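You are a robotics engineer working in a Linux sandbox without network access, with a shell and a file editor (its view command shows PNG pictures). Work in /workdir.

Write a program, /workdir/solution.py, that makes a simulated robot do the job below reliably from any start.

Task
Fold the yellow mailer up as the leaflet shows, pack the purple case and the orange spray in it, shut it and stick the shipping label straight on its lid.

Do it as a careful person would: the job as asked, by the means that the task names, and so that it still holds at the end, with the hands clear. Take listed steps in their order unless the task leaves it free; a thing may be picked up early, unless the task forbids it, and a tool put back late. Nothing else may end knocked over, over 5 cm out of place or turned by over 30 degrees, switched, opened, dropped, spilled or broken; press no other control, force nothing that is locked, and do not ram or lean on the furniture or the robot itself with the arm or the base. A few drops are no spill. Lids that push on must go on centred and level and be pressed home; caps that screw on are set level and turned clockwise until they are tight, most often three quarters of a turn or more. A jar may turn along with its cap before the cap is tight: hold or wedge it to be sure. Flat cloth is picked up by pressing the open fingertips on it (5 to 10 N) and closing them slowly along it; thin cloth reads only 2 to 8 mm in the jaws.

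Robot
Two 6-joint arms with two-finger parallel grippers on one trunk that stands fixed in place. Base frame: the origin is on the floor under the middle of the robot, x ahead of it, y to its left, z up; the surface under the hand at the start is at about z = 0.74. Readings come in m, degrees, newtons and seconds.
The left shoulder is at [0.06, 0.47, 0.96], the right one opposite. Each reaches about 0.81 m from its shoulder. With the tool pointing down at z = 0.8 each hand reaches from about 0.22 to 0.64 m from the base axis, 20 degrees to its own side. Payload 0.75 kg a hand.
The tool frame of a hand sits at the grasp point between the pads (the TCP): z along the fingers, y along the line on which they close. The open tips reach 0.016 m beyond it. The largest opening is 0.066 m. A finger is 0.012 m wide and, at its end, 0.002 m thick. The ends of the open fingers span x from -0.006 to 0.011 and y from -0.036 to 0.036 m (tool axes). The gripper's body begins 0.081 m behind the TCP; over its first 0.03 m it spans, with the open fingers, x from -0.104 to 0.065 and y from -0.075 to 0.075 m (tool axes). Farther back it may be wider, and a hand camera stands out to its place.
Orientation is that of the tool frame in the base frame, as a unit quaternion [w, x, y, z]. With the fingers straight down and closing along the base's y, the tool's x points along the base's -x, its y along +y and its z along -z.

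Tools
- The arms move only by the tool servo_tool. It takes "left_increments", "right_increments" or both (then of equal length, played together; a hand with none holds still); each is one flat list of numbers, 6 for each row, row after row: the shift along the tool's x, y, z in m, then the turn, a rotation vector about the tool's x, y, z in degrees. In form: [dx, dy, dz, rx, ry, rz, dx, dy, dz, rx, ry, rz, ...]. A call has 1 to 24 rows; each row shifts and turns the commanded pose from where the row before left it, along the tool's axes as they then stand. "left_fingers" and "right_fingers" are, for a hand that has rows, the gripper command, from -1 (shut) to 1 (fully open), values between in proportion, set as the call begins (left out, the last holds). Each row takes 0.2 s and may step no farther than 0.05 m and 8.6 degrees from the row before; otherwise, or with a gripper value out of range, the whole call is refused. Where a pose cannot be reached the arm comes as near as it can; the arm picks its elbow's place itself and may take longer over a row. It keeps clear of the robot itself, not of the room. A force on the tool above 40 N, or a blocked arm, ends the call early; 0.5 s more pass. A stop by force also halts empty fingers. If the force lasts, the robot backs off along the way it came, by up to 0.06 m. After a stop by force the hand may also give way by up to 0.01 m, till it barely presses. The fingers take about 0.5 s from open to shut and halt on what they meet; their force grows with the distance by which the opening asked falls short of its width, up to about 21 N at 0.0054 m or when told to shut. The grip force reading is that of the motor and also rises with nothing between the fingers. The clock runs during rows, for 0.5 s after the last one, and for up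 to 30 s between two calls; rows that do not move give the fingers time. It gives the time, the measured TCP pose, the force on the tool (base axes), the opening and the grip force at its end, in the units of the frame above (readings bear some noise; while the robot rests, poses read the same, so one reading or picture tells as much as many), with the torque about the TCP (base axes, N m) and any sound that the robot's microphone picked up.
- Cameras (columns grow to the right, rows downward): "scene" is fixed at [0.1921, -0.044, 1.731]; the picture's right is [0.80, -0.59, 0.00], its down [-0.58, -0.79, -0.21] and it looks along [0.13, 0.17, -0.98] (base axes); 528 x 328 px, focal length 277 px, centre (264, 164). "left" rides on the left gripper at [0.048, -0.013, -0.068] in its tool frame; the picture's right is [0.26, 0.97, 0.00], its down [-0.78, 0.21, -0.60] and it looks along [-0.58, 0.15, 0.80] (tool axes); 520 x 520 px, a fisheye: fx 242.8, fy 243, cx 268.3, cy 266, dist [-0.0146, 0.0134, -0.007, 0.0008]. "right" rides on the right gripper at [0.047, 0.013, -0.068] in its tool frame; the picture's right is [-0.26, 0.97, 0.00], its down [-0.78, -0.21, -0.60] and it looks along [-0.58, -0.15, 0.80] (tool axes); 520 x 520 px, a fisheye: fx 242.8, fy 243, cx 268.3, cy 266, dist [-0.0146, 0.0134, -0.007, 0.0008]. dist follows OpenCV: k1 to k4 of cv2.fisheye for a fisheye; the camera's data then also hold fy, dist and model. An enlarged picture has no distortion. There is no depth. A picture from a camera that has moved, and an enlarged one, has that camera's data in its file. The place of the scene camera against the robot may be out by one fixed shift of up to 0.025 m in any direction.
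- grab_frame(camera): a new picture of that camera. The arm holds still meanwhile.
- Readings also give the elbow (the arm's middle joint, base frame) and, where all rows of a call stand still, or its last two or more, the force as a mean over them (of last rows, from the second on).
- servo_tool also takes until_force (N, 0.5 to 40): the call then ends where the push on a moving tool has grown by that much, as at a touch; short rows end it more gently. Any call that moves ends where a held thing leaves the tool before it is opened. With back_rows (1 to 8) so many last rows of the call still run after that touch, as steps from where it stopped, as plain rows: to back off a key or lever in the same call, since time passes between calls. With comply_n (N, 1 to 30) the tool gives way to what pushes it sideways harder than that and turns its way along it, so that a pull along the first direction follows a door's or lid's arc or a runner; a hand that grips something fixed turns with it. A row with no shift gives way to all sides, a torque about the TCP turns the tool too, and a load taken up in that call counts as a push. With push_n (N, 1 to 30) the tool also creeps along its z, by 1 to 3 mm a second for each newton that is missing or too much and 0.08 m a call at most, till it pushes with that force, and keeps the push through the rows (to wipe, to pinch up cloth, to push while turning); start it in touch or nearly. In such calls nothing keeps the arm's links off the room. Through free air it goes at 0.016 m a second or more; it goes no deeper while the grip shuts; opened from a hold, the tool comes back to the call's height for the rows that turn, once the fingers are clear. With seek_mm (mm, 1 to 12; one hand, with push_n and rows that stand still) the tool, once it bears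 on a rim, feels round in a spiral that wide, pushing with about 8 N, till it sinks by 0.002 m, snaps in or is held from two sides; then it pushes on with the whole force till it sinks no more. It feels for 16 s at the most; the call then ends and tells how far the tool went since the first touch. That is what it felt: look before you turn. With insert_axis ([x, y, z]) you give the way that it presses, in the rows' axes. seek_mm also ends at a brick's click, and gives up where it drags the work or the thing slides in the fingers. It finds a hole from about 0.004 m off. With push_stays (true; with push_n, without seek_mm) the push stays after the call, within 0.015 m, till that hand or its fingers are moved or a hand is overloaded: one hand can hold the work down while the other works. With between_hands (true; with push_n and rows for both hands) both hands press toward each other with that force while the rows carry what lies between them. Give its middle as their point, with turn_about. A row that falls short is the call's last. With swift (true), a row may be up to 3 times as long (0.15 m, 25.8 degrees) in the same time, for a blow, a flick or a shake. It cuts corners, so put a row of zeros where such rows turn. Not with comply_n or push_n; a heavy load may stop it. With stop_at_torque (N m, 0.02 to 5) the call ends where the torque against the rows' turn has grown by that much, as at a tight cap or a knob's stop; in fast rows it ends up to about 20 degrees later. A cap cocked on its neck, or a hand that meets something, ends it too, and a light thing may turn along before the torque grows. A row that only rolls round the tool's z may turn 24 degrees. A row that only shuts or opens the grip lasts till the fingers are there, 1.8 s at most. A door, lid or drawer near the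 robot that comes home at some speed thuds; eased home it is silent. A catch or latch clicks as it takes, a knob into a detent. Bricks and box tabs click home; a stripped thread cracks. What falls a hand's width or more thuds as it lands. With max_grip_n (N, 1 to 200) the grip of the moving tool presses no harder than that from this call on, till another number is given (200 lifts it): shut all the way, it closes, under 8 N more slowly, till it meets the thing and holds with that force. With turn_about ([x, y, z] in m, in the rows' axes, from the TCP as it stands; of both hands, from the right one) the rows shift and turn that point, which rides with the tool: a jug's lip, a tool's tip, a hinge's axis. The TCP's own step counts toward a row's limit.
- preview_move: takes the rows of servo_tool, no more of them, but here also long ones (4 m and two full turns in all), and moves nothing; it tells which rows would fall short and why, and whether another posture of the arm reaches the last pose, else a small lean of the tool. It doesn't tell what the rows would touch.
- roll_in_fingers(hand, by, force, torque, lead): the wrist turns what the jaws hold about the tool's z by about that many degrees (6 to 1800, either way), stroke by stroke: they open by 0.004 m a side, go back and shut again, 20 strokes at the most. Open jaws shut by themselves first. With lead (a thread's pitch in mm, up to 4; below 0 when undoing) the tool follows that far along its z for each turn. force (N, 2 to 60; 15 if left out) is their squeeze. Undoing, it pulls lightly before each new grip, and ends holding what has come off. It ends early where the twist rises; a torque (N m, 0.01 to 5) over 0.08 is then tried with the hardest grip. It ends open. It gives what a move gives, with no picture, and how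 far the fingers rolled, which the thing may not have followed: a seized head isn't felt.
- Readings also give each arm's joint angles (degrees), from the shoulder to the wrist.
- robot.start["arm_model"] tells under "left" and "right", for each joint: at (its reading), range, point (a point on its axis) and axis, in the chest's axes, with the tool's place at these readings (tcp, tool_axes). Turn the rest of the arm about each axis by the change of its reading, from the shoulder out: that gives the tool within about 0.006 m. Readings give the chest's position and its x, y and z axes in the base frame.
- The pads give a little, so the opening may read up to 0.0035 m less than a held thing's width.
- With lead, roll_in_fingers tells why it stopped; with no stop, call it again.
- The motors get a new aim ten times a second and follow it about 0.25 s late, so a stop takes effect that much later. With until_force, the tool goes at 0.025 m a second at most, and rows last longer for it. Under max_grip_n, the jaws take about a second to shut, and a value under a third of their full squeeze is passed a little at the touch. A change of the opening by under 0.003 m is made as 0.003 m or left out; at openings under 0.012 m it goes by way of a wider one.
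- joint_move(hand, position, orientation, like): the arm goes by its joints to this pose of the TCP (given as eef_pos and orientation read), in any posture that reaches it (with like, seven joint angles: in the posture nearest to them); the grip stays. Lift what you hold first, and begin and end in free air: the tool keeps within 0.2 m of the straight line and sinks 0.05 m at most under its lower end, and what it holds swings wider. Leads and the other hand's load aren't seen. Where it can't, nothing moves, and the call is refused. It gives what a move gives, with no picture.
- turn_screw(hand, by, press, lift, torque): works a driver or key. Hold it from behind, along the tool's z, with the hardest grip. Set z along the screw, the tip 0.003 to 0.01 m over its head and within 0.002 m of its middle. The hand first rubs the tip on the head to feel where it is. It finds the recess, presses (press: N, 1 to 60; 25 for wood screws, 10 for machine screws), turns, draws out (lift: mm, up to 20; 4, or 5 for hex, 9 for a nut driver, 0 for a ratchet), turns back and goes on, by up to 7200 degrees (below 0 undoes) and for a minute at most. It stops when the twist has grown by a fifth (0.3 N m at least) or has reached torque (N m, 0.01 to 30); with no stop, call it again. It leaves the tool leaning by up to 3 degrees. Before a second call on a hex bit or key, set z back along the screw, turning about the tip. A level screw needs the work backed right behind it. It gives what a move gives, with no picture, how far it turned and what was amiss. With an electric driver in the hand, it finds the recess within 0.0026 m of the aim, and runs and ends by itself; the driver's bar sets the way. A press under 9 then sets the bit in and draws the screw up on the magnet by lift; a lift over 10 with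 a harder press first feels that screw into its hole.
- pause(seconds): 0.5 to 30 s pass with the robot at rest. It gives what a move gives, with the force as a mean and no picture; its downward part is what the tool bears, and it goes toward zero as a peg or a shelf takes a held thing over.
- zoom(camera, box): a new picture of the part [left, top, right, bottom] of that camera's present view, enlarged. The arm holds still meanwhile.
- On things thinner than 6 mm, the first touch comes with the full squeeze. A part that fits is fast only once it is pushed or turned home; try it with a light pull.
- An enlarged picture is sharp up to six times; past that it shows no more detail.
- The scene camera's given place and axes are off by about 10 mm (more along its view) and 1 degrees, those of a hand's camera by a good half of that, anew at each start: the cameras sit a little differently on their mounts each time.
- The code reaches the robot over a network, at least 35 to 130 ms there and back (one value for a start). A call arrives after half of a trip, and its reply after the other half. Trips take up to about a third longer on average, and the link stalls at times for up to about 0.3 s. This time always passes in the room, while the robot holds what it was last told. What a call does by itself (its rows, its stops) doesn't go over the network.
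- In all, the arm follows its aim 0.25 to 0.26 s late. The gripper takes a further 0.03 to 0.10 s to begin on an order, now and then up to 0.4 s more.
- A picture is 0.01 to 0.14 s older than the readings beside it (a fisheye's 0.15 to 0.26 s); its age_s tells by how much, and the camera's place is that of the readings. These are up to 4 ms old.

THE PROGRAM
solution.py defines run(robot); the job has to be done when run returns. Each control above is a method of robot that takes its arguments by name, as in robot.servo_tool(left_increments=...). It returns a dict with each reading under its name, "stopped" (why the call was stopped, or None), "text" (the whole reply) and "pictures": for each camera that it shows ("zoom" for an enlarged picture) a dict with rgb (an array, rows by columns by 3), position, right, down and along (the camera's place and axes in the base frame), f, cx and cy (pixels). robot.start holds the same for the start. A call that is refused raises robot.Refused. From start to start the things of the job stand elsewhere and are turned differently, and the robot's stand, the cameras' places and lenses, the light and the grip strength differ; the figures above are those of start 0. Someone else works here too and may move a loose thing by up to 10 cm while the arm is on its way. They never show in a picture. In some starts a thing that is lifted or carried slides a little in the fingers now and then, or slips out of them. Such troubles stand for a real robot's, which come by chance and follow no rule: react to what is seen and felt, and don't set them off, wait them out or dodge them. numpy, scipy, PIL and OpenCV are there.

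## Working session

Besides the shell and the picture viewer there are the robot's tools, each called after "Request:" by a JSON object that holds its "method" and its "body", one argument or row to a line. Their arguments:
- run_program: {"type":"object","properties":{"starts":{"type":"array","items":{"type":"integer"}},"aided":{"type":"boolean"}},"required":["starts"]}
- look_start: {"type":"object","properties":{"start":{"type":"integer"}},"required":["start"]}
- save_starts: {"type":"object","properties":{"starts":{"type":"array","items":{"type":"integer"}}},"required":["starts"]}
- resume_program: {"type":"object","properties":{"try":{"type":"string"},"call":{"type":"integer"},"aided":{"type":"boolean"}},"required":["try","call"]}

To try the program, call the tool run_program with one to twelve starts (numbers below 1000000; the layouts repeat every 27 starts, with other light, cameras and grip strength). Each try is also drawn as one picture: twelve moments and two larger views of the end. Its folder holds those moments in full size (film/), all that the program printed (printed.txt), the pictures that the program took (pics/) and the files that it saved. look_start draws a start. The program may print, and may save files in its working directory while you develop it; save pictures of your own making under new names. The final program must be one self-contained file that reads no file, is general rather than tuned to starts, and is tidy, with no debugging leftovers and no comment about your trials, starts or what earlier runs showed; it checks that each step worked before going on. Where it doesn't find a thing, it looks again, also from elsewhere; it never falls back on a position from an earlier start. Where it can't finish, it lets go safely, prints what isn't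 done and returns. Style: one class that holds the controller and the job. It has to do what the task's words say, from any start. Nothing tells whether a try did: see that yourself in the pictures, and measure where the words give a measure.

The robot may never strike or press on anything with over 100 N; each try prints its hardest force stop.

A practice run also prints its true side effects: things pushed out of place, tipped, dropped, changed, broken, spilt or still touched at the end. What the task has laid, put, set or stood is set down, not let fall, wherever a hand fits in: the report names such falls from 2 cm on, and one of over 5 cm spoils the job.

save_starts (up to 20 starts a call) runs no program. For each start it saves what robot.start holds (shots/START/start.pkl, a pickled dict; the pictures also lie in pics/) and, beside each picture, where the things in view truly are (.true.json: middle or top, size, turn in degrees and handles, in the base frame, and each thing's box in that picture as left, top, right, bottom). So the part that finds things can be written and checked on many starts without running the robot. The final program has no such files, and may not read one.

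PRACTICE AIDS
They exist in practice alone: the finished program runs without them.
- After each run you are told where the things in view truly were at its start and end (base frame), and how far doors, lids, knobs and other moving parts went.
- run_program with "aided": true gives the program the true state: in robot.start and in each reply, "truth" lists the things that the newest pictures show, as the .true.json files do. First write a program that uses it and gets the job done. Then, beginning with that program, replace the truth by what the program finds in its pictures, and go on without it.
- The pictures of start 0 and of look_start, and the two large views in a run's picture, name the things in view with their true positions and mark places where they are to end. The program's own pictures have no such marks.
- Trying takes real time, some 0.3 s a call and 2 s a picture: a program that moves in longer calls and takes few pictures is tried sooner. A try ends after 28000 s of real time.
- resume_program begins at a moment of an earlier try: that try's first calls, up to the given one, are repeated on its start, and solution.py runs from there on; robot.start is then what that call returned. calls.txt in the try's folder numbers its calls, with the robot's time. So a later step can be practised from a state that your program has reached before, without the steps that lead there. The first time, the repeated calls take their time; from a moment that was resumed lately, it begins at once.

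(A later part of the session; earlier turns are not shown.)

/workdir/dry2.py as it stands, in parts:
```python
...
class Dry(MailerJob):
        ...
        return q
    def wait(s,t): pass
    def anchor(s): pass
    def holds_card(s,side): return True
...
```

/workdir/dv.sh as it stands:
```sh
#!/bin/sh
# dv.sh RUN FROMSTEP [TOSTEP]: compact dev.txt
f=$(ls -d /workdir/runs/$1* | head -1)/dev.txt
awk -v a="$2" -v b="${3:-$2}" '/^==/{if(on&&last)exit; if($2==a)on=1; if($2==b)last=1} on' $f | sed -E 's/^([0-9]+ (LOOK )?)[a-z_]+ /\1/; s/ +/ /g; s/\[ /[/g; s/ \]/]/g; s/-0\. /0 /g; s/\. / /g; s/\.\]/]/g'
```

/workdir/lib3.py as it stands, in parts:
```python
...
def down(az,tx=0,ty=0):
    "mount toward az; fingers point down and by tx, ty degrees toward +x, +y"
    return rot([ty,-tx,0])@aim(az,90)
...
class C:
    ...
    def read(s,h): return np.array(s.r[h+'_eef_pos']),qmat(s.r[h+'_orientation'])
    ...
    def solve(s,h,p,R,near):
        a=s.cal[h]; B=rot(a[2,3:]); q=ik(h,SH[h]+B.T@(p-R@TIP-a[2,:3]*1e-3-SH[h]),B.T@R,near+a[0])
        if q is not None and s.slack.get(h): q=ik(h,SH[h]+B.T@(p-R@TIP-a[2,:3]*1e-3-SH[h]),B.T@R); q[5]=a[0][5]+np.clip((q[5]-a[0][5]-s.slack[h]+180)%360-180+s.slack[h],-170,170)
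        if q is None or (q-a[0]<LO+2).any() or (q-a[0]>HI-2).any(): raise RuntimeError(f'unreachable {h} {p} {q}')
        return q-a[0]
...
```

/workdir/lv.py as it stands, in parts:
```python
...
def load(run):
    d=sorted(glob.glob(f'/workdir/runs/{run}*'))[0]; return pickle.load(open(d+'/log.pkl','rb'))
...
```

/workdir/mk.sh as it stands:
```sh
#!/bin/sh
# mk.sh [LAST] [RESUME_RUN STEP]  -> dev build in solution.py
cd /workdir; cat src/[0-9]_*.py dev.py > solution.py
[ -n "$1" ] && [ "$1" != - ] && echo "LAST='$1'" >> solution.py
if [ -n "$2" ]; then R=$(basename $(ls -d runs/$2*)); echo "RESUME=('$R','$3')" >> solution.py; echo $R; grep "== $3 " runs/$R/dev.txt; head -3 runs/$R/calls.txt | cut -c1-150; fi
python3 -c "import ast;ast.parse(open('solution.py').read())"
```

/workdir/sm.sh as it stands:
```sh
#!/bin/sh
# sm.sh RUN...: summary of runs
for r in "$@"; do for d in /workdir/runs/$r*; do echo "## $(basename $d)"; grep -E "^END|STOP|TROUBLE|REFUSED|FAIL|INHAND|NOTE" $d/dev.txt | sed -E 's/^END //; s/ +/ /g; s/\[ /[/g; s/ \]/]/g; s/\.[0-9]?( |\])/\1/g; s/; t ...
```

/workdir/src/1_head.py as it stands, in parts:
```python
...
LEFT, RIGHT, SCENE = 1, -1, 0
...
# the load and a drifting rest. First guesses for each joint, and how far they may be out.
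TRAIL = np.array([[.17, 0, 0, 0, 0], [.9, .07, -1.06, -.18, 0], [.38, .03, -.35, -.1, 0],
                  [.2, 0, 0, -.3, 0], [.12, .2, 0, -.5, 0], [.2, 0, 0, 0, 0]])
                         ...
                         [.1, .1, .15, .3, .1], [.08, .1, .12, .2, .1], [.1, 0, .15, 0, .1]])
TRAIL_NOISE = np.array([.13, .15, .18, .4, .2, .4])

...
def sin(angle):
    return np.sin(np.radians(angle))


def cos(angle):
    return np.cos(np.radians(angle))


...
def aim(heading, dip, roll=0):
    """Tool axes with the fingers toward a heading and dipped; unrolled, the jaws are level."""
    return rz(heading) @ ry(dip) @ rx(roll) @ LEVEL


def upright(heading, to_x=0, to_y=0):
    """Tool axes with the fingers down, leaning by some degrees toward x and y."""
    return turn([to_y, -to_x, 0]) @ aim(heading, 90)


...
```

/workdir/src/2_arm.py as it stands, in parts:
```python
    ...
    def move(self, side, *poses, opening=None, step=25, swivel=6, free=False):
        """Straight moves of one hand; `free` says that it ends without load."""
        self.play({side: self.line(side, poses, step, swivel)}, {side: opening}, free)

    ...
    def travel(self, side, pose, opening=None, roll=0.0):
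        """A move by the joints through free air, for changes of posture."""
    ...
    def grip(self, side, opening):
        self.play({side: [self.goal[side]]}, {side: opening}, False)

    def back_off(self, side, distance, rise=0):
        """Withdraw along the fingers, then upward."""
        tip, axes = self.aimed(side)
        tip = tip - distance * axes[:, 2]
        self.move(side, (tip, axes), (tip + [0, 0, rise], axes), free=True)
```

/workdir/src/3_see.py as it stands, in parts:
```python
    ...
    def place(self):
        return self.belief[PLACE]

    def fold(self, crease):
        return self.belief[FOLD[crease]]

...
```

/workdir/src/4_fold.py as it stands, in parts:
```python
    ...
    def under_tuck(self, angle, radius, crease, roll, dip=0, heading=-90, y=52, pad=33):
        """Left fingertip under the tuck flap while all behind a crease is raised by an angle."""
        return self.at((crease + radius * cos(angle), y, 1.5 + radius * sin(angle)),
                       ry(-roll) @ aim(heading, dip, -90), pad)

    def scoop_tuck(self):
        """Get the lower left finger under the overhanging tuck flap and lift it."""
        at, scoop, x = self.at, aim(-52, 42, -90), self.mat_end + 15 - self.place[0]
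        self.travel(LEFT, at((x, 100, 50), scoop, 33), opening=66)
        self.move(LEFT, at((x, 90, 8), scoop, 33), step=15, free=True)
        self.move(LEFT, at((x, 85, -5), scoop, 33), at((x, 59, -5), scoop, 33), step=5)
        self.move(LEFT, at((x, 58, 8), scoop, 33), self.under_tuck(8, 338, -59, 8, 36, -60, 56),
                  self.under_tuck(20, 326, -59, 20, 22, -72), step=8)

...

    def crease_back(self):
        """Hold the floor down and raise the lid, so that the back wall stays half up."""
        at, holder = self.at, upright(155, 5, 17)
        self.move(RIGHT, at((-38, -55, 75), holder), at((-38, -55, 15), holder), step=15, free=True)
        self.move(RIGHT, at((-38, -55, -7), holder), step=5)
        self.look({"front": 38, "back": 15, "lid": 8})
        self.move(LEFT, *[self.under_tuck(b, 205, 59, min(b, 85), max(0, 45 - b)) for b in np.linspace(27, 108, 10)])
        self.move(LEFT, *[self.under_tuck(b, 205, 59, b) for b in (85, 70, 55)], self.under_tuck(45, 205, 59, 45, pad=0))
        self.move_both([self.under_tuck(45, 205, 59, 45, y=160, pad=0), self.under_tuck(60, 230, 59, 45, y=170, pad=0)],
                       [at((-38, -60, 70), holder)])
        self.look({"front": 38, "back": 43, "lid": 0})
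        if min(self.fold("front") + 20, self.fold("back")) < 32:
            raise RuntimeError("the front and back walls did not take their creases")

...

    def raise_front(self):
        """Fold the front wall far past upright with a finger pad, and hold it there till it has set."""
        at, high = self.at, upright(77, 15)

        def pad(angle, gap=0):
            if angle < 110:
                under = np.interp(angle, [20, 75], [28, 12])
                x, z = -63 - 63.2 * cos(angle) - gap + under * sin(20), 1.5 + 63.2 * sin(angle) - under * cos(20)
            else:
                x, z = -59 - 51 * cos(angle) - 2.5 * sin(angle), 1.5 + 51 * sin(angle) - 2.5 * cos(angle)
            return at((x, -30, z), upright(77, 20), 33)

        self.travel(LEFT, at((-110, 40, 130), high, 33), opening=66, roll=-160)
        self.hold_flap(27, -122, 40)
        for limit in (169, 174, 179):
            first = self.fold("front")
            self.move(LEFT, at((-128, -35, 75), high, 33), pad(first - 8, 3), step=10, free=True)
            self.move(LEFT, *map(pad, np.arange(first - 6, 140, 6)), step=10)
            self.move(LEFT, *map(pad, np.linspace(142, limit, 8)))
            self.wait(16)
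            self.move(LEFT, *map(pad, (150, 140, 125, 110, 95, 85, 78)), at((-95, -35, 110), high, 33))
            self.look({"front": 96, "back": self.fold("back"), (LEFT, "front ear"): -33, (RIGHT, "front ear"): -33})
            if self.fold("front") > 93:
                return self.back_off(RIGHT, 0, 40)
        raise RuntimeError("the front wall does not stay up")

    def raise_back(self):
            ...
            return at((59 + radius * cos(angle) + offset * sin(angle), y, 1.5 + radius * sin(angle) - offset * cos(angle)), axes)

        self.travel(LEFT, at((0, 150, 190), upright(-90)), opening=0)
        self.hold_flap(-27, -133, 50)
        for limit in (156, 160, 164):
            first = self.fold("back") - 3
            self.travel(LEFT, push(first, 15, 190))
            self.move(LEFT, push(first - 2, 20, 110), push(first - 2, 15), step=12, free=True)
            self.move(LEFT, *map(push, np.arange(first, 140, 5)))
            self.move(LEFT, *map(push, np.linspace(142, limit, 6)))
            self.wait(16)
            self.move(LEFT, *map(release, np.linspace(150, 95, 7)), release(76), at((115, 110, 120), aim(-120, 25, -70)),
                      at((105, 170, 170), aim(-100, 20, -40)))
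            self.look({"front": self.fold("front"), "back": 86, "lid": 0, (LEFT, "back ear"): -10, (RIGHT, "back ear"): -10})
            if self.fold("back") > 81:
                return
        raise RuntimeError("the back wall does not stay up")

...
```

Request:
{"method": "run_program", "body": {
  "starts": [0,13,10,8],
  "aided": true
}}

```text
start 0: the program ran to its end; ended at 891 s after 454 calls; force stops 0; side effects: none; picture: runs/078_start0/film.png
truly, at the start (base frame, m): yellow mailer middle [0.3, 0.076, 0.749], turned -90.0 degrees; purple case middle [0.306, 0.376, 0.759], turned -174.0 degrees; yellow mailer inside top [0.304, 0.076, 0.751], turned -90.0 degrees; orange spray middle [0.539, 0.348, 0.765], turned -96.0 degrees; shipping label middle [0.41, -0.236, 0.823], turned -90.0 degrees; yellow mailer right back ear middle [0.389, -0.035, 0.749], turned to 0.0 degrees (shut 90.0, open 0.0); yellow mailer right outer wall middle [0.3, -0.044, 0.749], turned to 0.0 degrees (shut 90.0, open 0.0); yellow mailer right wall top middle [0.3, -0.079, 0.749], turned to -0.0 degrees (shut 90.0, open 0.0); yellow mailer right inner wall middle [0.3, -0.113, 0.749], turned to -0.0 degrees (shut 90.0, open 0.0); yellow mailer back wall middle [0.391, 0.076, 0.749], turned to -0.0 degrees (shut 90.0, open 0.0); packing board middle [0.392, 0.076, 0.744], turned -90.0 degrees; yellow mailer right lid wing middle [0.48, -0.024, 0.749], turned to 0.0 degrees (shut 90.0, open 0.0); yellow mailer right front ear middle [0.211, -0.035, 0.749], turned to -0.0 degrees (shut 90.0, open 0.0); yellow mailer lid middle [0.479, 0.076, 0.749], turned to 0.0 degrees (shut 90.0, open 0.0); yellow mailer front wall middle [0.21, 0.076, 0.749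], turned to 0.0 degrees (shut 90.0, open 0.0); label feeder middle [0.453, -0.236, 0.785], turned -90.0 degrees
truly, at the end (base frame, m): yellow mailer middle [0.393, 0.093, 0.749], turned -85.0 degrees; yellow mailer inside top [0.397, 0.093, 0.751], turned -85.0 degrees; shipping label middle [0.393, 0.073, 0.812], turned -83.0 degrees; yellow mailer right wall top middle [0.4, 0.008, 0.813], turned to 82.2 degrees (shut 90.0, open 0.0); yellow mailer left wall top middle [0.386, 0.177, 0.813], turned to 86.1 degrees (shut 90.0, open 0.0); yellow mailer right outer wall middle [0.4, 0.004, 0.781], turned to 89.6 degrees (shut 90.0, open 0.0); yellow mailer right lid wing middle [0.4, 0.018, 0.787], turned to 95.9 degrees (shut 90.0, open 0.0); yellow mailer right inner wall middle [0.399, 0.011, 0.782], turned to 97.0 degrees (shut 90.0, open 0.0); yellow mailer left outer wall middle [0.386, 0.181, 0.781], turned to 89.6 degrees (shut 90.0, open 0.0); yellow mailer left lid wing middle [0.388, 0.167, 0.787], turned to 94.9 degrees (shut 90.0, open 0.0); yellow mailer left inner wall middle [0.386, 0.174, 0.782], turned to 93.3 degrees (shut 90.0, open 0.0); yellow mailer left front ear middle [0.353, 0.175, 0.78], turned to 89.5 degrees (shut 90.0, open 0.0); yellow mailer lid middle [0.394, 0.093, 0.81], turned to 91.5 degrees (shut 90.0, open 0.0); yellow mailer front wall middle [0.334, 0.088, 0.781], turned to 89.4 degrees (shut 90.0, open 0.0); yellow mailer tuck flap middle [0.337, 0.088, 0.78], turned to 88.1 degrees (shut 90.0, open 0.0); label feeder middle [0.454, -0.236, 0.785], turned -90.0 degrees
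truly, parts that move: yellow mailer right back ear turns from 90 (shut) to 0 (open) degrees: 0 at the start, -25.2 to 145.2 on the way, 89.5 at the end; yellow mailer right outer wall turns from 90 (shut) to 0 (open) degrees: 0 at the start, -0.1 to 90.5 on the way, 89.6 at the end; yellow mailer right wall top turns from 90 (shut) to 0 (open) degrees: -0 at the start, -0 to 99.6 on the way, 82.2 at the end; yellow mailer right inner wall turns from 90 (shut) to 0 (open) degrees: -0 at the start, -0 to 108.8 on the way, 97 at the end; yellow mailer back wall turns from 90 (shut) to 0 (open) degrees: -0 at the start, -0 to 146.8 on the way, 90.8 at the end; yellow mailer right lid wing turns from 90 (shut) to 0 (open) degrees: 0 at the start, -1.5 to 161.8 on the way, 95.9 at the end; yellow mailer right front ear turns from 90 (shut) to 0 (open) degrees: -0 at the start, -62.1 to 142.8 on the way, 89.5 at the end; yellow mailer lid turns from 90 (shut) to 0 (open) degrees: 0 at the start, -53.5 to 91.5 on the way, 91.5 at the end
The mailer is folded, packed, shut and labelled.

start 13: the program ran to its end; ended at 170 s after 96 calls; force stops 0; side effects: none; picture: runs/078_start13/film.png
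truly, at the start (base frame, m): yellow mailer middle [0.25, 0.076, 0.749], turned -90.0 degrees; purple case middle [0.445, 0.456, 0.759], turned -8.0 degrees; yellow mailer inside top [0.254, 0.076, 0.751], turned -90.0 degrees; orange spray middle [0.489, 0.348, 0.765], turned -96.0 degrees; shipping label middle [0.36, -0.236, 0.823], turned -90.0 degrees; yellow mailer right back ear middle [0.339, -0.035, 0.749], turned to 0.0 degrees (shut 90.0, open 0.0); yellow mailer back wall middle [0.341, 0.076, 0.749], turned to -0.0 degrees (shut 90.0, open 0.0); packing board middle [0.342, 0.076, 0.744], turned -90.0 degrees; yellow mailer right lid wing middle [0.43, -0.024, 0.749], turned to 0.0 degrees (shut 90.0, open 0.0); yellow mailer lid middle [0.429, 0.076, 0.749], turned to 0.0 degrees (shut 90.0, open 0.0); yellow mailer right outer wall middle [0.25, -0.044, 0.749], turned to -0.0 degrees (shut 90.0, open 0.0); yellow mailer right wall top middle [0.25, -0.079, 0.749], turned to 0.0 degrees (shut 90.0, open 0.0); yellow mailer right inner wall middle [0.25, -0.113, 0.749], turned to 0.0 degrees (shut 90.0, open 0.0); yellow mailer tuck flap middle [0.515, 0.076, 0.749], turned to 0.0 degrees (shut 90.0, open 0.0); yellow mailer left back ear middle [0.339, 0.187, 0.749], turned to 0.0 degrees (shut 90.0, open 0.0); yellow mailer left lid wing middle [0.43, 0.176, 0.749], turned to 0.0 degrees (shut 90.0, open 0.0)
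truly, at the end (base frame, m): yellow mailer middle [0.295, 0.077, 0.749], turned -94.0 degrees; purple case middle [0.445, 0.456, 0.759], turned -8.0 degrees; yellow mailer inside top [0.299, 0.077, 0.751], turned -94.0 degrees; orange spray middle [0.489, 0.349, 0.765], turned -96.0 degrees; shipping label middle [0.36, -0.236, 0.823], turned -90.0 degrees; yellow mailer right front ear middle [0.198, -0.028, 0.75], turned to 0.0 degrees (shut 90.0, open 0.0); yellow mailer right outer wall middle [0.287, -0.042, 0.75], turned to 0.0 degrees (shut 90.0, open 0.0); yellow mailer front wall middle [0.205, 0.083, 0.75], turned to 0.1 degrees (shut 90.0, open 0.0); yellow mailer right wall top middle [0.285, -0.077, 0.75], turned to -0.0 degrees (shut 90.0, open 0.0); packing board middle [0.342, 0.076, 0.744], turned -90.0 degrees; yellow mailer right inner wall middle [0.282, -0.111, 0.75], turned to -0.0 degrees (shut 90.0, open 0.0); yellow mailer right back ear middle [0.376, -0.039, 0.75], turned to 0.0 degrees (shut 90.0, open 0.0); yellow mailer back wall middle [0.385, 0.071, 0.749], turned to 0.0 degrees (shut 90.0, open 0.0); yellow mailer left front ear middle [0.213, 0.194, 0.75], turned to 0.0 degrees (shut 90.0, open 0.0); yellow mailer left outer wall middle [0.303, 0.197, 0.75], turned to 0.0 degrees (shut 90.0, open 0.0); yellow mailer left lid wing middle [0.481, 0.166, 0.75], turned to 0.0 degrees (shut 90.0, open 0.0)
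truly, parts that move: yellow mailer right back ear turns from 90 (shut) to 0 (open) degrees: 0 at the start, 0 to 0 on the way, 0 at the end; yellow mailer back wall turns from 90 (shut) to 0 (open) degrees: -0 at the start, -0 to -0 on the way, 0 at the end; yellow mailer right lid wing turns from 90 (shut) to 0 (open) degrees: 0 at the start, -0.1 to 0 on the way, -0.1 at the end; yellow mailer lid turns from 90 (shut) to 0 (open) degrees: 0 at the start, 0 to 0.4 on the way, -0 at the end; yellow mailer right outer wall turns from 90 (shut) to 0 (open) degrees: -0 at the start, -0 to -0 on the way, 0 at the end; yellow mailer right wall top turns from 90 (shut) to 0 (open) degrees: 0 at the start, 0 to 0 on the way, -0 at the end; yellow mailer right inner wall turns from 90 (shut) to 0 (open) degrees: 0 at the start, 0 to 0 on the way, -0 at the end; yellow mailer tuck flap turns from 90 (shut) to 0 (open) degrees: 0 at the start, 0 to 0 on the way, -0 at the end
Stopped: the front and back walls did not take their creases. Not done: crease back, square up, raise front, raise back, lean lid, fold left ears, crease left side, close left side, fold right ears, close right side, pack case, pack spray, fold tuck, fold left wing, fold right wing, shut lid, stick label

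start 10: the program ran to its end; ended at 207 s after 110 calls; force stops 1, the hardest at 40 N; side effects: order box front is still touched; picture: runs/078_start10/film.png
truly, at the start (base frame, m): yellow mailer middle [0.35, 0.126, 0.749], turned -90.0 degrees; purple case middle [0.416, 0.429, 0.759], turned 64.0 degrees; yellow mailer inside top [0.354, 0.126, 0.751], turned -90.0 degrees; orange spray middle [0.572, 0.485, 0.765], turned 80.0 degrees; shipping label middle [0.46, -0.186, 0.823], turned -90.0 degrees; yellow mailer right outer wall middle [0.35, 0.006, 0.749], turned to 0.0 degrees (shut 90.0, open 0.0); yellow mailer right wall top middle [0.35, -0.029, 0.749], turned to -0.0 degrees (shut 90.0, open 0.0); yellow mailer right inner wall middle [0.35, -0.063, 0.749], turned to -0.0 degrees (shut 90.0, open 0.0); yellow mailer right back ear middle [0.439, 0.015, 0.749], turned to 0.0 degrees (shut 90.0, open 0.0); yellow mailer right front ear middle [0.261, 0.015, 0.749], turned to -0.0 degrees (shut 90.0, open 0.0); yellow mailer back wall middle [0.441, 0.126, 0.749], turned to -0.0 degrees (shut 90.0, open 0.0); yellow mailer front wall middle [0.26, 0.126, 0.749], turned to 0.0 degrees (shut 90.0, open 0.0); packing board middle [0.442, 0.126, 0.744], turned -90.0 degrees; yellow mailer right lid wing middle [0.53, 0.026, 0.749], turned to 0.0 degrees (shut 90.0, open 0.0); label feeder middle [0.503, -0.186, 0.785], turned -90.0 degrees; yellow mailer lid middle [0.529, 0.126, 0.749], turned to 0.0 degrees (shut 90.0, open 0.0)
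truly, at the end (base frame, m): yellow mailer middle [0.395, 0.128, 0.749], turned -93.0 degrees; purple case middle [0.416, 0.429, 0.759], turned 64.0 degrees; yellow mailer inside top [0.399, 0.128, 0.751], turned -93.0 degrees; orange spray middle [0.572, 0.486, 0.765], turned 80.0 degrees; shipping label middle [0.46, -0.186, 0.823], turned -90.0 degrees; yellow mailer right outer wall middle [0.388, 0.008, 0.749], turned to 0.0 degrees (shut 90.0, open 0.0); yellow mailer right wall top middle [0.386, -0.027, 0.75], turned to 0.5 degrees (shut 90.0, open 0.0); yellow mailer right back ear middle [0.471, 0.012, 0.769], turned to 0.0 degrees (shut 90.0, open 0.0); yellow mailer front wall middle [0.361, 0.13, 0.768], turned to 143.9 degrees (shut 90.0, open 0.0); yellow mailer right inner wall middle [0.384, -0.061, 0.75], turned to -0.0 degrees (shut 90.0, open 0.0); yellow mailer right front ear middle [0.349, 0.02, 0.774], turned to -17.6 degrees (shut 90.0, open 0.0); packing board middle [0.442, 0.126, 0.744], turned -90.0 degrees; yellow mailer back wall middle [0.478, 0.123, 0.77], turned to 39.9 degrees (shut 90.0, open 0.0); yellow mailer right lid wing middle [0.541, 0.019, 0.827], turned to 0.0 degrees (shut 90.0, open 0.0); yellow mailer lid middle [0.546, 0.119, 0.827], turned to 0.2 degrees (shut 90.0, open 0.0); yellow mailer left front ear middle [0.362, 0.24, 0.774], turned to -17.5 degrees (shut 90.0, open 0.0)
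truly, parts that move: yellow mailer right outer wall turns from 90 (shut) to 0 (open) degrees: 0 at the start, 0 to 1 on the way, 0 at the end; yellow mailer right wall top turns from 90 (shut) to 0 (open) degrees: -0 at the start, -0 to 0.5 on the way, 0.5 at the end; yellow mailer right inner wall turns from 90 (shut) to 0 (open) degrees: -0 at the start, -0 to -0 on the way, -0 at the end; yellow mailer right back ear turns from 90 (shut) to 0 (open) degrees: 0 at the start, 0 to 0 on the way, 0 at the end; yellow mailer right front ear turns from 90 (shut) to 0 (open) degrees: -0 at the start, -17.8 to 0.1 on the way, -17.6 at the end; yellow mailer back wall turns from 90 (shut) to 0 (open) degrees: -0 at the start, -0 to 101.6 on the way, 39.9 at the end; yellow mailer front wall turns from 90 (shut) to 0 (open) degrees: 0 at the start, 0 to 144.6 on the way, 143.9 at the end; yellow mailer right lid wing turns from 90 (shut) to 0 (open) degrees: 0 at the start, 0 to 0 on the way, 0 at the end
Stopped: stopped in row 8 (left hand): the force on the tool passed its limit at 40 N (the readings are from after the stop); the commanded pose is now the measured one. Not done: raise front, raise back, lean lid, fold left ears, crease left side, close left side, fold right ears, close right side, pack case, pack spray, fold tuck, fold left wing, fold right wing, shut lid, stick label

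start 8: the program ran to its end; ended at 210 s after 110 calls; force stops 1, the hardest at 40 N; side effects: order box front is still touched; picture: runs/078_start8/film.png
truly, at the start (base frame, m): yellow mailer middle [0.3, 0.176, 0.749], turned -90.0 degrees; purple case middle [0.331, 0.505, 0.759], turned 106.0 degrees; yellow mailer inside top [0.304, 0.176, 0.751], turned -90.0 degrees; orange spray middle [0.537, 0.471, 0.765], turned 31.0 degrees; shipping label middle [0.41, -0.136, 0.823], turned -90.0 degrees; yellow mailer right wall top middle [0.3, 0.021, 0.749], turned to -0.0 degrees (shut 90.0, open 0.0); yellow mailer right outer wall middle [0.3, 0.056, 0.749], turned to 0.0 degrees (shut 90.0, open 0.0); yellow mailer right inner wall middle [0.3, -0.013, 0.749], turned to -0.0 degrees (shut 90.0, open 0.0); yellow mailer right front ear middle [0.211, 0.065, 0.749], turned to -0.0 degrees (shut 90.0, open 0.0); yellow mailer right back ear middle [0.389, 0.065, 0.749], turned to 0.0 degrees (shut 90.0, open 0.0); yellow mailer left inner wall middle [0.3, 0.365, 0.749], turned to -0.0 degrees (shut 90.0, open 0.0); yellow mailer left wall top middle [0.3, 0.331, 0.749], turned to -0.0 degrees (shut 90.0, open 0.0); yellow mailer left outer wall middle [0.3, 0.296, 0.749], turned to 0.0 degrees (shut 90.0, open 0.0); yellow mailer left back ear middle [0.389, 0.287, 0.749], turned to 0.0 degrees (shut 90.0, open 0.0); yellow mailer front wall middle [0.21, 0.176, 0.749], turned to 0.0 degrees (shut 90.0, open 0.0); yellow mailer back wall middle [0.391, 0.176, 0.749], turned to -0.0 degrees (shut 90.0, open 0.0)
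truly, at the end (base frame, m): yellow mailer middle [0.385, 0.179, 0.749], turned -91.0 degrees; purple case middle [0.331, 0.505, 0.759], turned 106.0 degrees; yellow mailer inside top [0.389, 0.179, 0.751], turned -91.0 degrees; orange spray middle [0.537, 0.471, 0.765], turned 31.0 degrees; shipping label middle [0.41, -0.136, 0.823], turned -90.0 degrees; yellow mailer right outer wall middle [0.382, 0.06, 0.749], turned to -0.0 degrees (shut 90.0, open 0.0); yellow mailer right wall top middle [0.381, 0.025, 0.75], turned to 0.5 degrees (shut 90.0, open 0.0); yellow mailer right back ear middle [0.464, 0.066, 0.769], turned to 0.0 degrees (shut 90.0, open 0.0); yellow mailer front wall middle [0.351, 0.18, 0.768], turned to 143.8 degrees (shut 90.0, open 0.0); yellow mailer right inner wall middle [0.38, -0.01, 0.75], turned to -0.0 degrees (shut 90.0, open 0.0); yellow mailer right front ear middle [0.343, 0.07, 0.773], turned to -16.9 degrees (shut 90.0, open 0.0); packing board middle [0.392, 0.176, 0.744], turned -90.0 degrees; yellow mailer back wall middle [0.468, 0.177, 0.77], turned to 40.1 degrees (shut 90.0, open 0.0); yellow mailer right lid wing middle [0.534, 0.075, 0.828], turned to 0.0 degrees (shut 90.0, open 0.0); yellow mailer lid middle [0.536, 0.176, 0.827], turned to 0.1 degrees (shut 90.0, open 0.0); yellow mailer left front ear middle [0.348, 0.29, 0.773], turned to -16.7 degrees (shut 90.0, open 0.0)
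truly, parts that move: yellow mailer right wall top turns from 90 (shut) to 0 (open) degrees: -0 at the start, -0 to 0.6 on the way, 0.5 at the end; yellow mailer right outer wall turns from 90 (shut) to 0 (open) degrees: 0 at the start, 0 to 1.2 on the way, -0 at the end; yellow mailer right inner wall turns from 90 (shut) to 0 (open) degrees: -0 at the start, -0 to -0 on the way, -0 at the end; yellow mailer right front ear turns from 90 (shut) to 0 (open) degrees: -0 at the start, -16.9 to 0.1 on the way, -16.9 at the end; yellow mailer right back ear turns from 90 (shut) to 0 (open) degrees: 0 at the start, 0 to 0 on the way, 0 at the end; yellow mailer left inner wall turns from 90 (shut) to 0 (open) degrees: -0 at the start, -0 to -0 on the way, -0 at the end; yellow mailer left wall top turns from 90 (shut) to 0 (open) degrees: -0 at the start, -0 to -0 on the way, -0 at the end; yellow mailer left outer wall turns from 90 (shut) to 0 (open) degrees: 0 at the start, 0 to 0 on the way, 0 at the end
Stopped: stopped in row 8 (left hand): the force on the tool passed its limit at 40 N (the readings are from after the stop); the commanded pose is now the measured one. Not done: raise front, raise back, lean lid, fold left ears, crease left side, close left side, fold right ears, close right side, pack case, pack spray, fold tuck, fold left wing, fold right wing, shut lid, stick label
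```

```bash
cd /workdir; sh sm.sh 078_start0; for s in 10 8; do sh dv.sh 078_start$s raise_front | cut -c1-200; done; sh dv.sh 078_start0 raise_front | cut -c1-200;  sh dv.sh 078_start13 slide_out crease_back | cut -c1-170 | sed -E 's/ F\[[^]]*\]//g'
```

```text
## 078_start0
calibrate 54 t93 [300 76 0];slide_out 63 t106 [340 80 -2];crease_front 76 t146 [335 80 -3] F=38;crease_back 88 t162 [337 82 -3] B=44;square_up 97 t181 [378 78 0] B=38;raise_front 113 t228 [383 75 -1] Rfe=-34 F=94 Lfe=-34;raise_back 129 t275 [384 76 -1] Rbe=-11 B=87 Lbe=-11;lean_lid 151 t311 [385 79 -3] Rbe=-5 B=82 lid=-28;fold_left_ears 185 t403 [385 78 -3] F=91 Lfe=83 Lbe=84;crease_left_side 199 t429 [385 76 -3] Rfe=-10 Lo=23;216 STOP stopped in row 1 (left hand): the held thing left the tool;close_left_side 233 t487 [386 74 -3] Rbe=-2 B=91 Lo=90 Lfe=90 Lbe=90 Li=101 Lt=80;fold_right_ears 252 t533 [386 75 -3] Rbe=86 Rfe=84;close_right_side 288 t591 [392 90 0] Rbe=90 Ro=90 Rt=81 Ri=98 Rfe=90;pack_case 305 t618 [388 91 0];pack_spray 322 t643 [388 91 0];fold_tuck 341 t677 [389 92 0] lid=-25 tuck=54;358 STOP stopped in row 1 (left hand): the held thing left the tool;fold_left_wing 370 t733 [387 95 3] Lw=95;fold_right_wing 399 t792 [390 94 3] Rw=96 lid=-22 Li=93 Lt=86;shut_lid 418 t830 [392 93 5] lid=91 tuck=88;428 INHAND (array([-28.8, -9.1, 0]), np.float64(-0.031922591003905154));stick_label 454 t890 [393 93 5];

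== raise_front from call 98
100 l[-77 36 138] e[1 0 -1]f F[7 -10 -3] op66.0 M[0.5 -0.4 -0]
101 r[27 -121 27] e[-1 -2 0]f F[-9 -8 5] op39.6 M[0.5 -0.4 -0]
102 r[29 -119 7] e[6 8 16] F[5 6 13] op39.8 M[0.5 -0.4 -0]
105 LOOK 0.75 1.8s [393.6 127.8 -2.5] err [-0.3 -0.6 -0.1]
106 l[-83 -35 24] e[-3 -1 0]f F[0 -4 5] op66.0 M[0.3 0.6 0.1]
107 l[5 -34 49] e[-2 0 0] F[-10 10 4] op66.0 M[1.3 0.6 0.1] F=132
108 STOP stopped in row 8 (left hand): the force on the tool passed its limit at 40 N (the readings are from after the stop); the commanded pose is now the measured one
TROUBLE 110 stopped in row 8 (left hand): the force on the tool passed its limit at 40 N (the readings are from after the stop); the commanded pose is now the measured one
END raise_front 110 t207 [395 128 -3] Rfe=-18 F=144 Lfe=-18
== raise_front from call 98
100 l[-79 36 139] e[0 0 1]f F[7 -9 -1] op65.9 M[-0.2 0.3 -0]
101 r[26 -121 26] e[-1 -1 -1]f F[-10 -10 4] op39.8 M[-0.2 0.3 -0]
102 r[28 -120 7] e[5 7 16] F[5 5 13] op39.8 M[-0.2 0.3 -0]
105 LOOK 0.87 0.5s [379.5 182.3 -0.1] err [0.4 -0.5 -0]
106 l[-83 -33 23] e[-3 1 0]f F[2 -3 5] op65.9 M[-0.4 0.5 0]
107 l[3 -35 49] e[-3 -1 -1] F[-10 9 4] op65.9 M[0.6 0.5 0] F=131
108 STOP stopped in row 8 (left hand): the force on the tool passed its limit at 40 N (the readings are from after the stop); the commanded pose is now the measured one
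TROUBLE 110 stopped in row 8 (left hand): the force on the tool passed its limit at 40 N (the readings are from after the stop); the commanded pose is now the measured one
END raise_front 110 t210 [385 179 -1] Rfe=-17 F=144 Lfe=-17
== raise_front from call 97
99 l[-79 37 137] e[0 1 -2]f F[7 -11 -2] op65.3 M[0 -0.5 -0.1]
100 r[27 -120 28] e[-1 0 0]f F[-10 -7 5] op40.3 M[0 -0.5 -0.1]
101 r[28 -120 6] e[5 7 16] F[-2 0 18] op40.9 M[0 -0.5 -0.1]
104 LOOK 0.74 1.9s [379.1 81.2 0.4] err [0 0.3 0]
105 l[-81 -33 21] e[-1 1 -2]f F[0 -1 4] op65.3 M[0 -0.3 -0]
106 l[4 -35 50] e[-3 -1 0] F[-11 12 4] op66.0 M[1 -0.3 -0] F=130
107 l[18 -38 41] e[-4 -4 16] F[-18 17 25] op66.0 M[5 -1.3 -1] F=146 Rfe=-16 Lfe=-16
109 l[-62 -37 119] e[2 2 0] F[0 1 -7] op65.3 M[6 -2.3 -1] Rfe=-34 F=94 Lfe=-34
112 LOOK 0.82 0.6s [385.3 79.5 -0.9] err [0.2 0.6 -0.3] F=94/94 B=39/39 Lfe=-34/-34 Rfe=-34/-34
113 r[22 -127 31] e[2 -2 1]f F[9 8 -7] op40.3 M[-1.2 -1.6 0.3]
END raise_front 113 t228 [383 75 -1] Rfe=-34 F=94 Lfe=-34
== slide_out from call 54
55 l[142 114 63] e[-1 -1 1]f op0.0 M[0 0 0]
56 r[140 -117 65] e[0 -1 0]f op0.0 M[0 0 0]
57 l[141 115 10] e[-2 0 0]f op0.0 r[140 -117 13] e[0 -2 0]f op0.0 M[0 0 0]
58 l[140 117 0] e[-2 2 2] op0.0 r[141 -116 3] e[1 0 1] op0.0 M[0 0 0]
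59 l[159 112 2] e[0 -2 4] op0.0 r[154 -112 6] e[-3 4 4] op0.0 M[3.5 2 -0.9]
60 l[154 118 43] e[1 1 0] op0.0 r[150 -117 46] e[-1 0 0] op0.0 M[3.5 2 -0.9]
63 LOOK 0.90 0.4s [293.6 79 -1.2] err [-0.4 0.1 -0.3]
END slide_out 63 t102 [296 78 -1]
== crease_front from call 63
64 r[101 -119 112] e[0 0 1] op0.0 M[0.4 -0.1 0.3]
65 r[-23 -70 110] e[0 -1 -1]f op0.0 M[0.4 -0.1 0.3]
66 l[301 86 75] e[2 1 0]f op65.9 M[0.4 -0.1 0.3]
67 l[298 74 32] e[-1 -1 -1]f op65.9 M[0.4 -0.1 0.3]
68 l[300 44 20] e[0 1 1] op65.9 M[-1.6 -2.1 -1.7]
69 l[242 41 146] e[-1 0 2] op65.9 M[-1.6 -3.1 -2.7]
70 l[235 55 156] e[-2 0 -1] op65.9 M[-1.6 -3.1 -2.7]
71 l[241 55 145] e[-1 0 0] op40.0 M[-1.6 -3.1 -2.7]
72 l[246 55 133] e[-1 -1 0] op15.9 M[-1.6 -3.1 -2.7]
73 l[249 55 127] e[-1 -1 0] op0.0 M[-1.6 -3.1 -2.7]
74 l[248 55 127] e[-2 -1 1] op0.0 M[-58 -17.2 -2.7]
75 r[-101 -52 25] e[0 1 2]f op0.0 M[-58 -17.2 -2.7]
76 r[-101 -51 2] e[0 2 9] op0.0 M[-57 -15.2 -2.7]
77 l[245 56 136] e[-1 1 1] op20.0 M[-57 -15.2 -2.7]
78 l[240 56 148] e[-1 1 2] op44.0 M[-57 -15.2 -2.7]
79 l[236 55 159] e[0 0 2] op65.9 M[-57 -15.2 -2.7]
80 l[-35 52 325] e[0 0 0] op65.9 M[-57 -15.2 -2.7]
82 l[164 52 236] e[-3 0 1] op65.9 M[-57 -15.2 -2.7]
83 r[-103 -69 110] e[0 0 0] op0.0 M[-57 -15.2 -2.7]
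84 l[253 42 105] e[-2 0 1] op65.9 M[-57 -15.2 -2.7]
END crease_front 84 t151 [295 77 -4]
== crease_back from call 84
85 r[-41 -54 16] e[0 0 1]f op0.0 M[-57 -15.2 -2.7]
86 r[-41 -53 1] e[0 1 8] op0.0 M[-56 -14.2 -2.7]
89 LOOK 0.84 3.5s [294.1 79 -3.6] err [0.1 0.2 0.3] F=10/0 B=-0/0 lid=-0
91 l[-37 53 206] e[0 1 3] op65.9 M[-0.1 0.8 -0.3]
92 l[203 52 149] e[-3 0 1] op65.9 M[-0.1 0.8 -0.3]
93 l[175 170 204] e[-1 0 1] op65.9 r[-42 -58 70] e[0 0 -1] op0.0 M[-1.1 -1.2 -0.3]
96 LOOK 0.89 3.5s [292.6 78.3 -3.7] err [-0.4 0.4 0.3] F=12/0 B=0/0 lid=-0
TROUBLE 96 the front and back walls did not take their creases
END crease_back 96 t170 [295 77 -4]
```

```bash
cd /workdir && cat > fit_trail.py <<'E'
import sys,glob,pickle,numpy as np
np.set_printoptions(precision=2,suppress=True,linewidth=200)
W=[[] for _ in range(6)]; R=[[] for _ in range(6)]; E=[]
for r in sys.argv[1:]:
  for d in sorted(glob.glob(f'runs/{r}*')):
    L=pickle.load(open(d+'/log.pkl','rb'))
    for h in(1,-1):
        D=[t for e in L for t in e.get('trail',[]) if t[0]==h]; E+=[t[3] for t in D]
        for j in range(6):
            X=np.array([t[1][j][:4] for t in D if abs(t[1][j][0])==1]); y=np.array([t[2][j] for t in D if abs(t[1][j][0])==1])
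            lam=np.diag([.01,1,.01,.1]) if j not in(0,5) else np.diag([.01,1e3,.01,1e3]); w=np.ones(len(y))
            for _ in range(5): b=np.linalg.solve(X.T@(X*w[:,None])+lam*.3,X.T@(y*w)); w=1/(1+((y-X@b)/.3)**2)
            W[j].append(b); R[j].append(1.48*np.median(abs(y-X@b)))
for j in range(6): print(j,np.mean(W[j],0),'sd',np.std(W[j],0),'res',np.mean(R[j]).round(2))
print('rest err',1.48*np.median(abs(np.array(E)),0),np.mean(E,0))
E
python3 fit_trail.py 078; python3 - <<'E'
p='/workdir/src/4_fold.py'; s=open(p).read()
a=s.index('    def scoop_tuck'); b=s.index('    def crease_back')
s=s[:a]+'''    def scoop_tuck(self, crease, low, high):
        """Get the lower left finger under the overhanging tuck flap and raise it about a crease."""
        at, scoop, x = self.at, aim(-52, 42, -90), self.mat_end + 15 - self.place[0]
        self.travel(LEFT, at((x, 100, 50), scoop, 33), opening=66)
        self.move(LEFT, at((x, 90, 8), scoop, 33), step=15, free=True)
        self.move(LEFT, at((x, 85, -5), scoop, 33), at((x, 59, -5), scoop, 33), step=5)
        self.move(LEFT, at((x, 58, 8), scoop, 33), self.under_tuck(low, 279 - crease, crease, low, 36, -60, 56),
                  self.under_tuck(high, 267 - crease, crease, high, 22, -72), step=8)

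    def hold_down(self, x, axes):
        """Press the shut right fingers on the flat blank."""
        self.move(RIGHT, self.at((x, -55, 75), axes), self.at((x, -55, 20), axes), free=True)
        self.move(RIGHT, self.at((x, -55, -7), axes), step=4)

    def draw_out(self, holder):
        """Draw the blank by its tuck flap away from the trunk, and hold its front wall down."""
        self.hold_down(15, holder)
        self.scoop_tuck(59, 12, 24)
        for opening in (66, 44, 22, 0):
            self.move(LEFT, self.under_tuck(24, 208, 59, 24, 14, -80, 54, opening / 2), opening=opening)
        self.grip(LEFT, 0)
        if not self.holds_card(LEFT):
            raise RuntimeError("the tuck flap is not in the fingers")
        self.back_off(RIGHT, 0, 80)
        self.belief[:2] += np.array([1, .25]) * (345 - self.place[0])
        self.move(LEFT, self.under_tuck(15, 326, -59, 20, 14, -80, 54, 0), step=6)
        self.hold_down(-98, holder)
        for opening in (22, 44, 66):
            self.move(LEFT, self.under_tuck(15, 326, -59, 20, 14, -80, 54, opening / 2), opening=opening)

    def crease_front(self):
        """Hold the front wall down and raise the rest, so that the wall springs up afterwards."""
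        at, holder = self.at, upright(155, -3, 17)

        def raised(angle):
            return self.under_tuck(angle, 322, -59, angle + 5, max(0, 40 - angle), max(-90, -50 - angle))

        self.move(RIGHT, at((100, -122, 110), aim(70, 60)))
        self.travel(RIGHT, at((0, -70, 110), holder))
        if self.place[0] < 325:
            self.draw_out(holder)
        else:
            self.hold_down(-98, holder)
            self.scoop_tuck(-59, 8, 20)
        self.move(LEFT, *map(raised, np.linspace(30, 80, 8)))
        self.wait(6)
        self.move(LEFT, *map(raised, (70, 60, 50, 40)))
        self.move(RIGHT, at((-100, -55, 40), holder), at((-100, -70, 110), holder))
        self.move(LEFT, raised(30), raised(20), self.under_tuck(13, 322, -59, 18, 30, -70, 56))

'''+s[b:]
s=s.replace('''        self.move(RIGHT, at((-38, -55, 75), holder), at((-38, -55, 15), holder), step=15, free=True)
        self.move(RIGHT, at((-38, -55, -7), holder), step=5)
''','''        self.hold_down(-38, holder)
''')
s=s.replace('''    def raise_front(self):''','''    def bear_on(self, path, angle, limit):
        """Press the left hand on along a wall's path, short of a force stop, till the crease has set."""
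        until = self.reading["clock"] + 22
        while self.reading["clock"] < until:
            if angle < limit and np.linalg.norm(self.reading["left_ft_force"]) < 32:
                angle += 2
                self.move(LEFT, path(angle))
            else:
                self.wait(4)

    def raise_front(self):''')
s=s.replace('''        for limit in (169, 174, 179):
            first = self.fold("front")''','''        for limit in (172, 178, 184):
            first = self.fold("front")''')
s=s.replace('''            self.move(LEFT, *map(pad, np.arange(first - 6, 140, 6)), step=10)
            self.move(LEFT, *map(pad, np.linspace(142, limit, 8)))
            self.wait(16)
''','''            self.move(LEFT, *map(pad, np.linspace(first - 6, 150, 21)), step=10)
            self.bear_on(pad, 150, limit)
''')
s=s.replace('''            if self.fold("front") > 93:
                return self.back_off(RIGHT, 0, 40)
        raise RuntimeError("the front wall does not stay up")
''','''            if self.fold("front") > 92:
                break
        self.back_off(RIGHT, 0, 40)
        if self.fold("front") < 86:
            raise RuntimeError("the front wall does not stay up")
''')
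s=s.replace("x, z = -59 - 51 * cos(angle) - 2.5 * sin(angle), 1.5 + 51 * sin(angle) - 2.5 * cos(angle)","x, z = -59 - 53 * cos(angle) - 2.5 * sin(angle), 1.5 + 53 * sin(angle) - 2.5 * cos(angle)")
s=s.replace('''            self.move(LEFT, *map(push, np.arange(first, 140, 5)))
            self.move(LEFT, *map(push, np.linspace(142, limit, 6)))
            self.wait(16)
''','''            self.move(LEFT, *map(push, np.linspace(first, 144, 23)))
            self.bear_on(push, 144, limit)
''')
open(p,'w').write(s)
p='/workdir/dry2.py'; s=open(p).read()
s=s.replace("    def wait(s,t): pass","    def wait(s,t): s.reading['clock']+=t")
open(p,'w').write(s)
E
python3 dry2.py 13 21 -l square_up
```

```text
0 [ 0.18  0.   -0.01  0.  ] sd [0.03 0.   0.02 0.  ] res 0.12
1 [ 1.05  0.08 -1.12 -0.16] sd [0.06 0.03 0.1  0.03] res 0.13
2 [ 0.49  0.03 -0.31 -0.  ] sd [0.05 0.12 0.11 0.12] res 0.2
3 [ 0.19  0.16 -0.04 -0.47] sd [0.07 0.1  0.07 0.14] res 0.21
4 [ 0.26 -0.01 -0.01 -0.27] sd [0.06 0.08 0.07 0.16] res 0.17
5 [ 0.28 -0.    0.02 -0.  ] sd [0.09 0.   0.07 0.  ] res 0.31
rest err [0.14 0.19 0.28 0.28 0.24 0.36] [-0.01  0.02 -0.03 -0.02  0.02 -0.21]
slide_out r.q5=6@4[13 21]
crease_front r.mount/platform=3@17[13 21]
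crease_back r.mount/platform=2@2[13 21]
```

```bash
cd /workdir && python3 - <<'E'
p='src/1_head.py'; s=open(p).read()
a=s.index('TRAIL = np'); b=s.index('TRAIL_NOISE')
s=s[:a]+'''TRAIL = np.array([[.18, 0, 0, 0, 0], [1.05, .08, -1.12, -.16, 0], [.49, .03, -.31, -.03, 0],
                  [.19, .16, 0, -.47, 0], [.26, 0, 0, -.3, 0], [.28, 0, 0, 0, 0]])
TRAIL_SPREAD = np.array([[.05, 0, .03, 0, .1], [.15, .03, .15, .04, .1], [.1, .06, .12, .1, .1],
                         [.08, .1, .08, .2, .1], [.08, .1, .08, .2, .1], [.1, 0, .08, 0, .1]])
'''+s[b:]
open(p,'w').write(s)
E
sh mk.sh -
```

```text
(no output)
```

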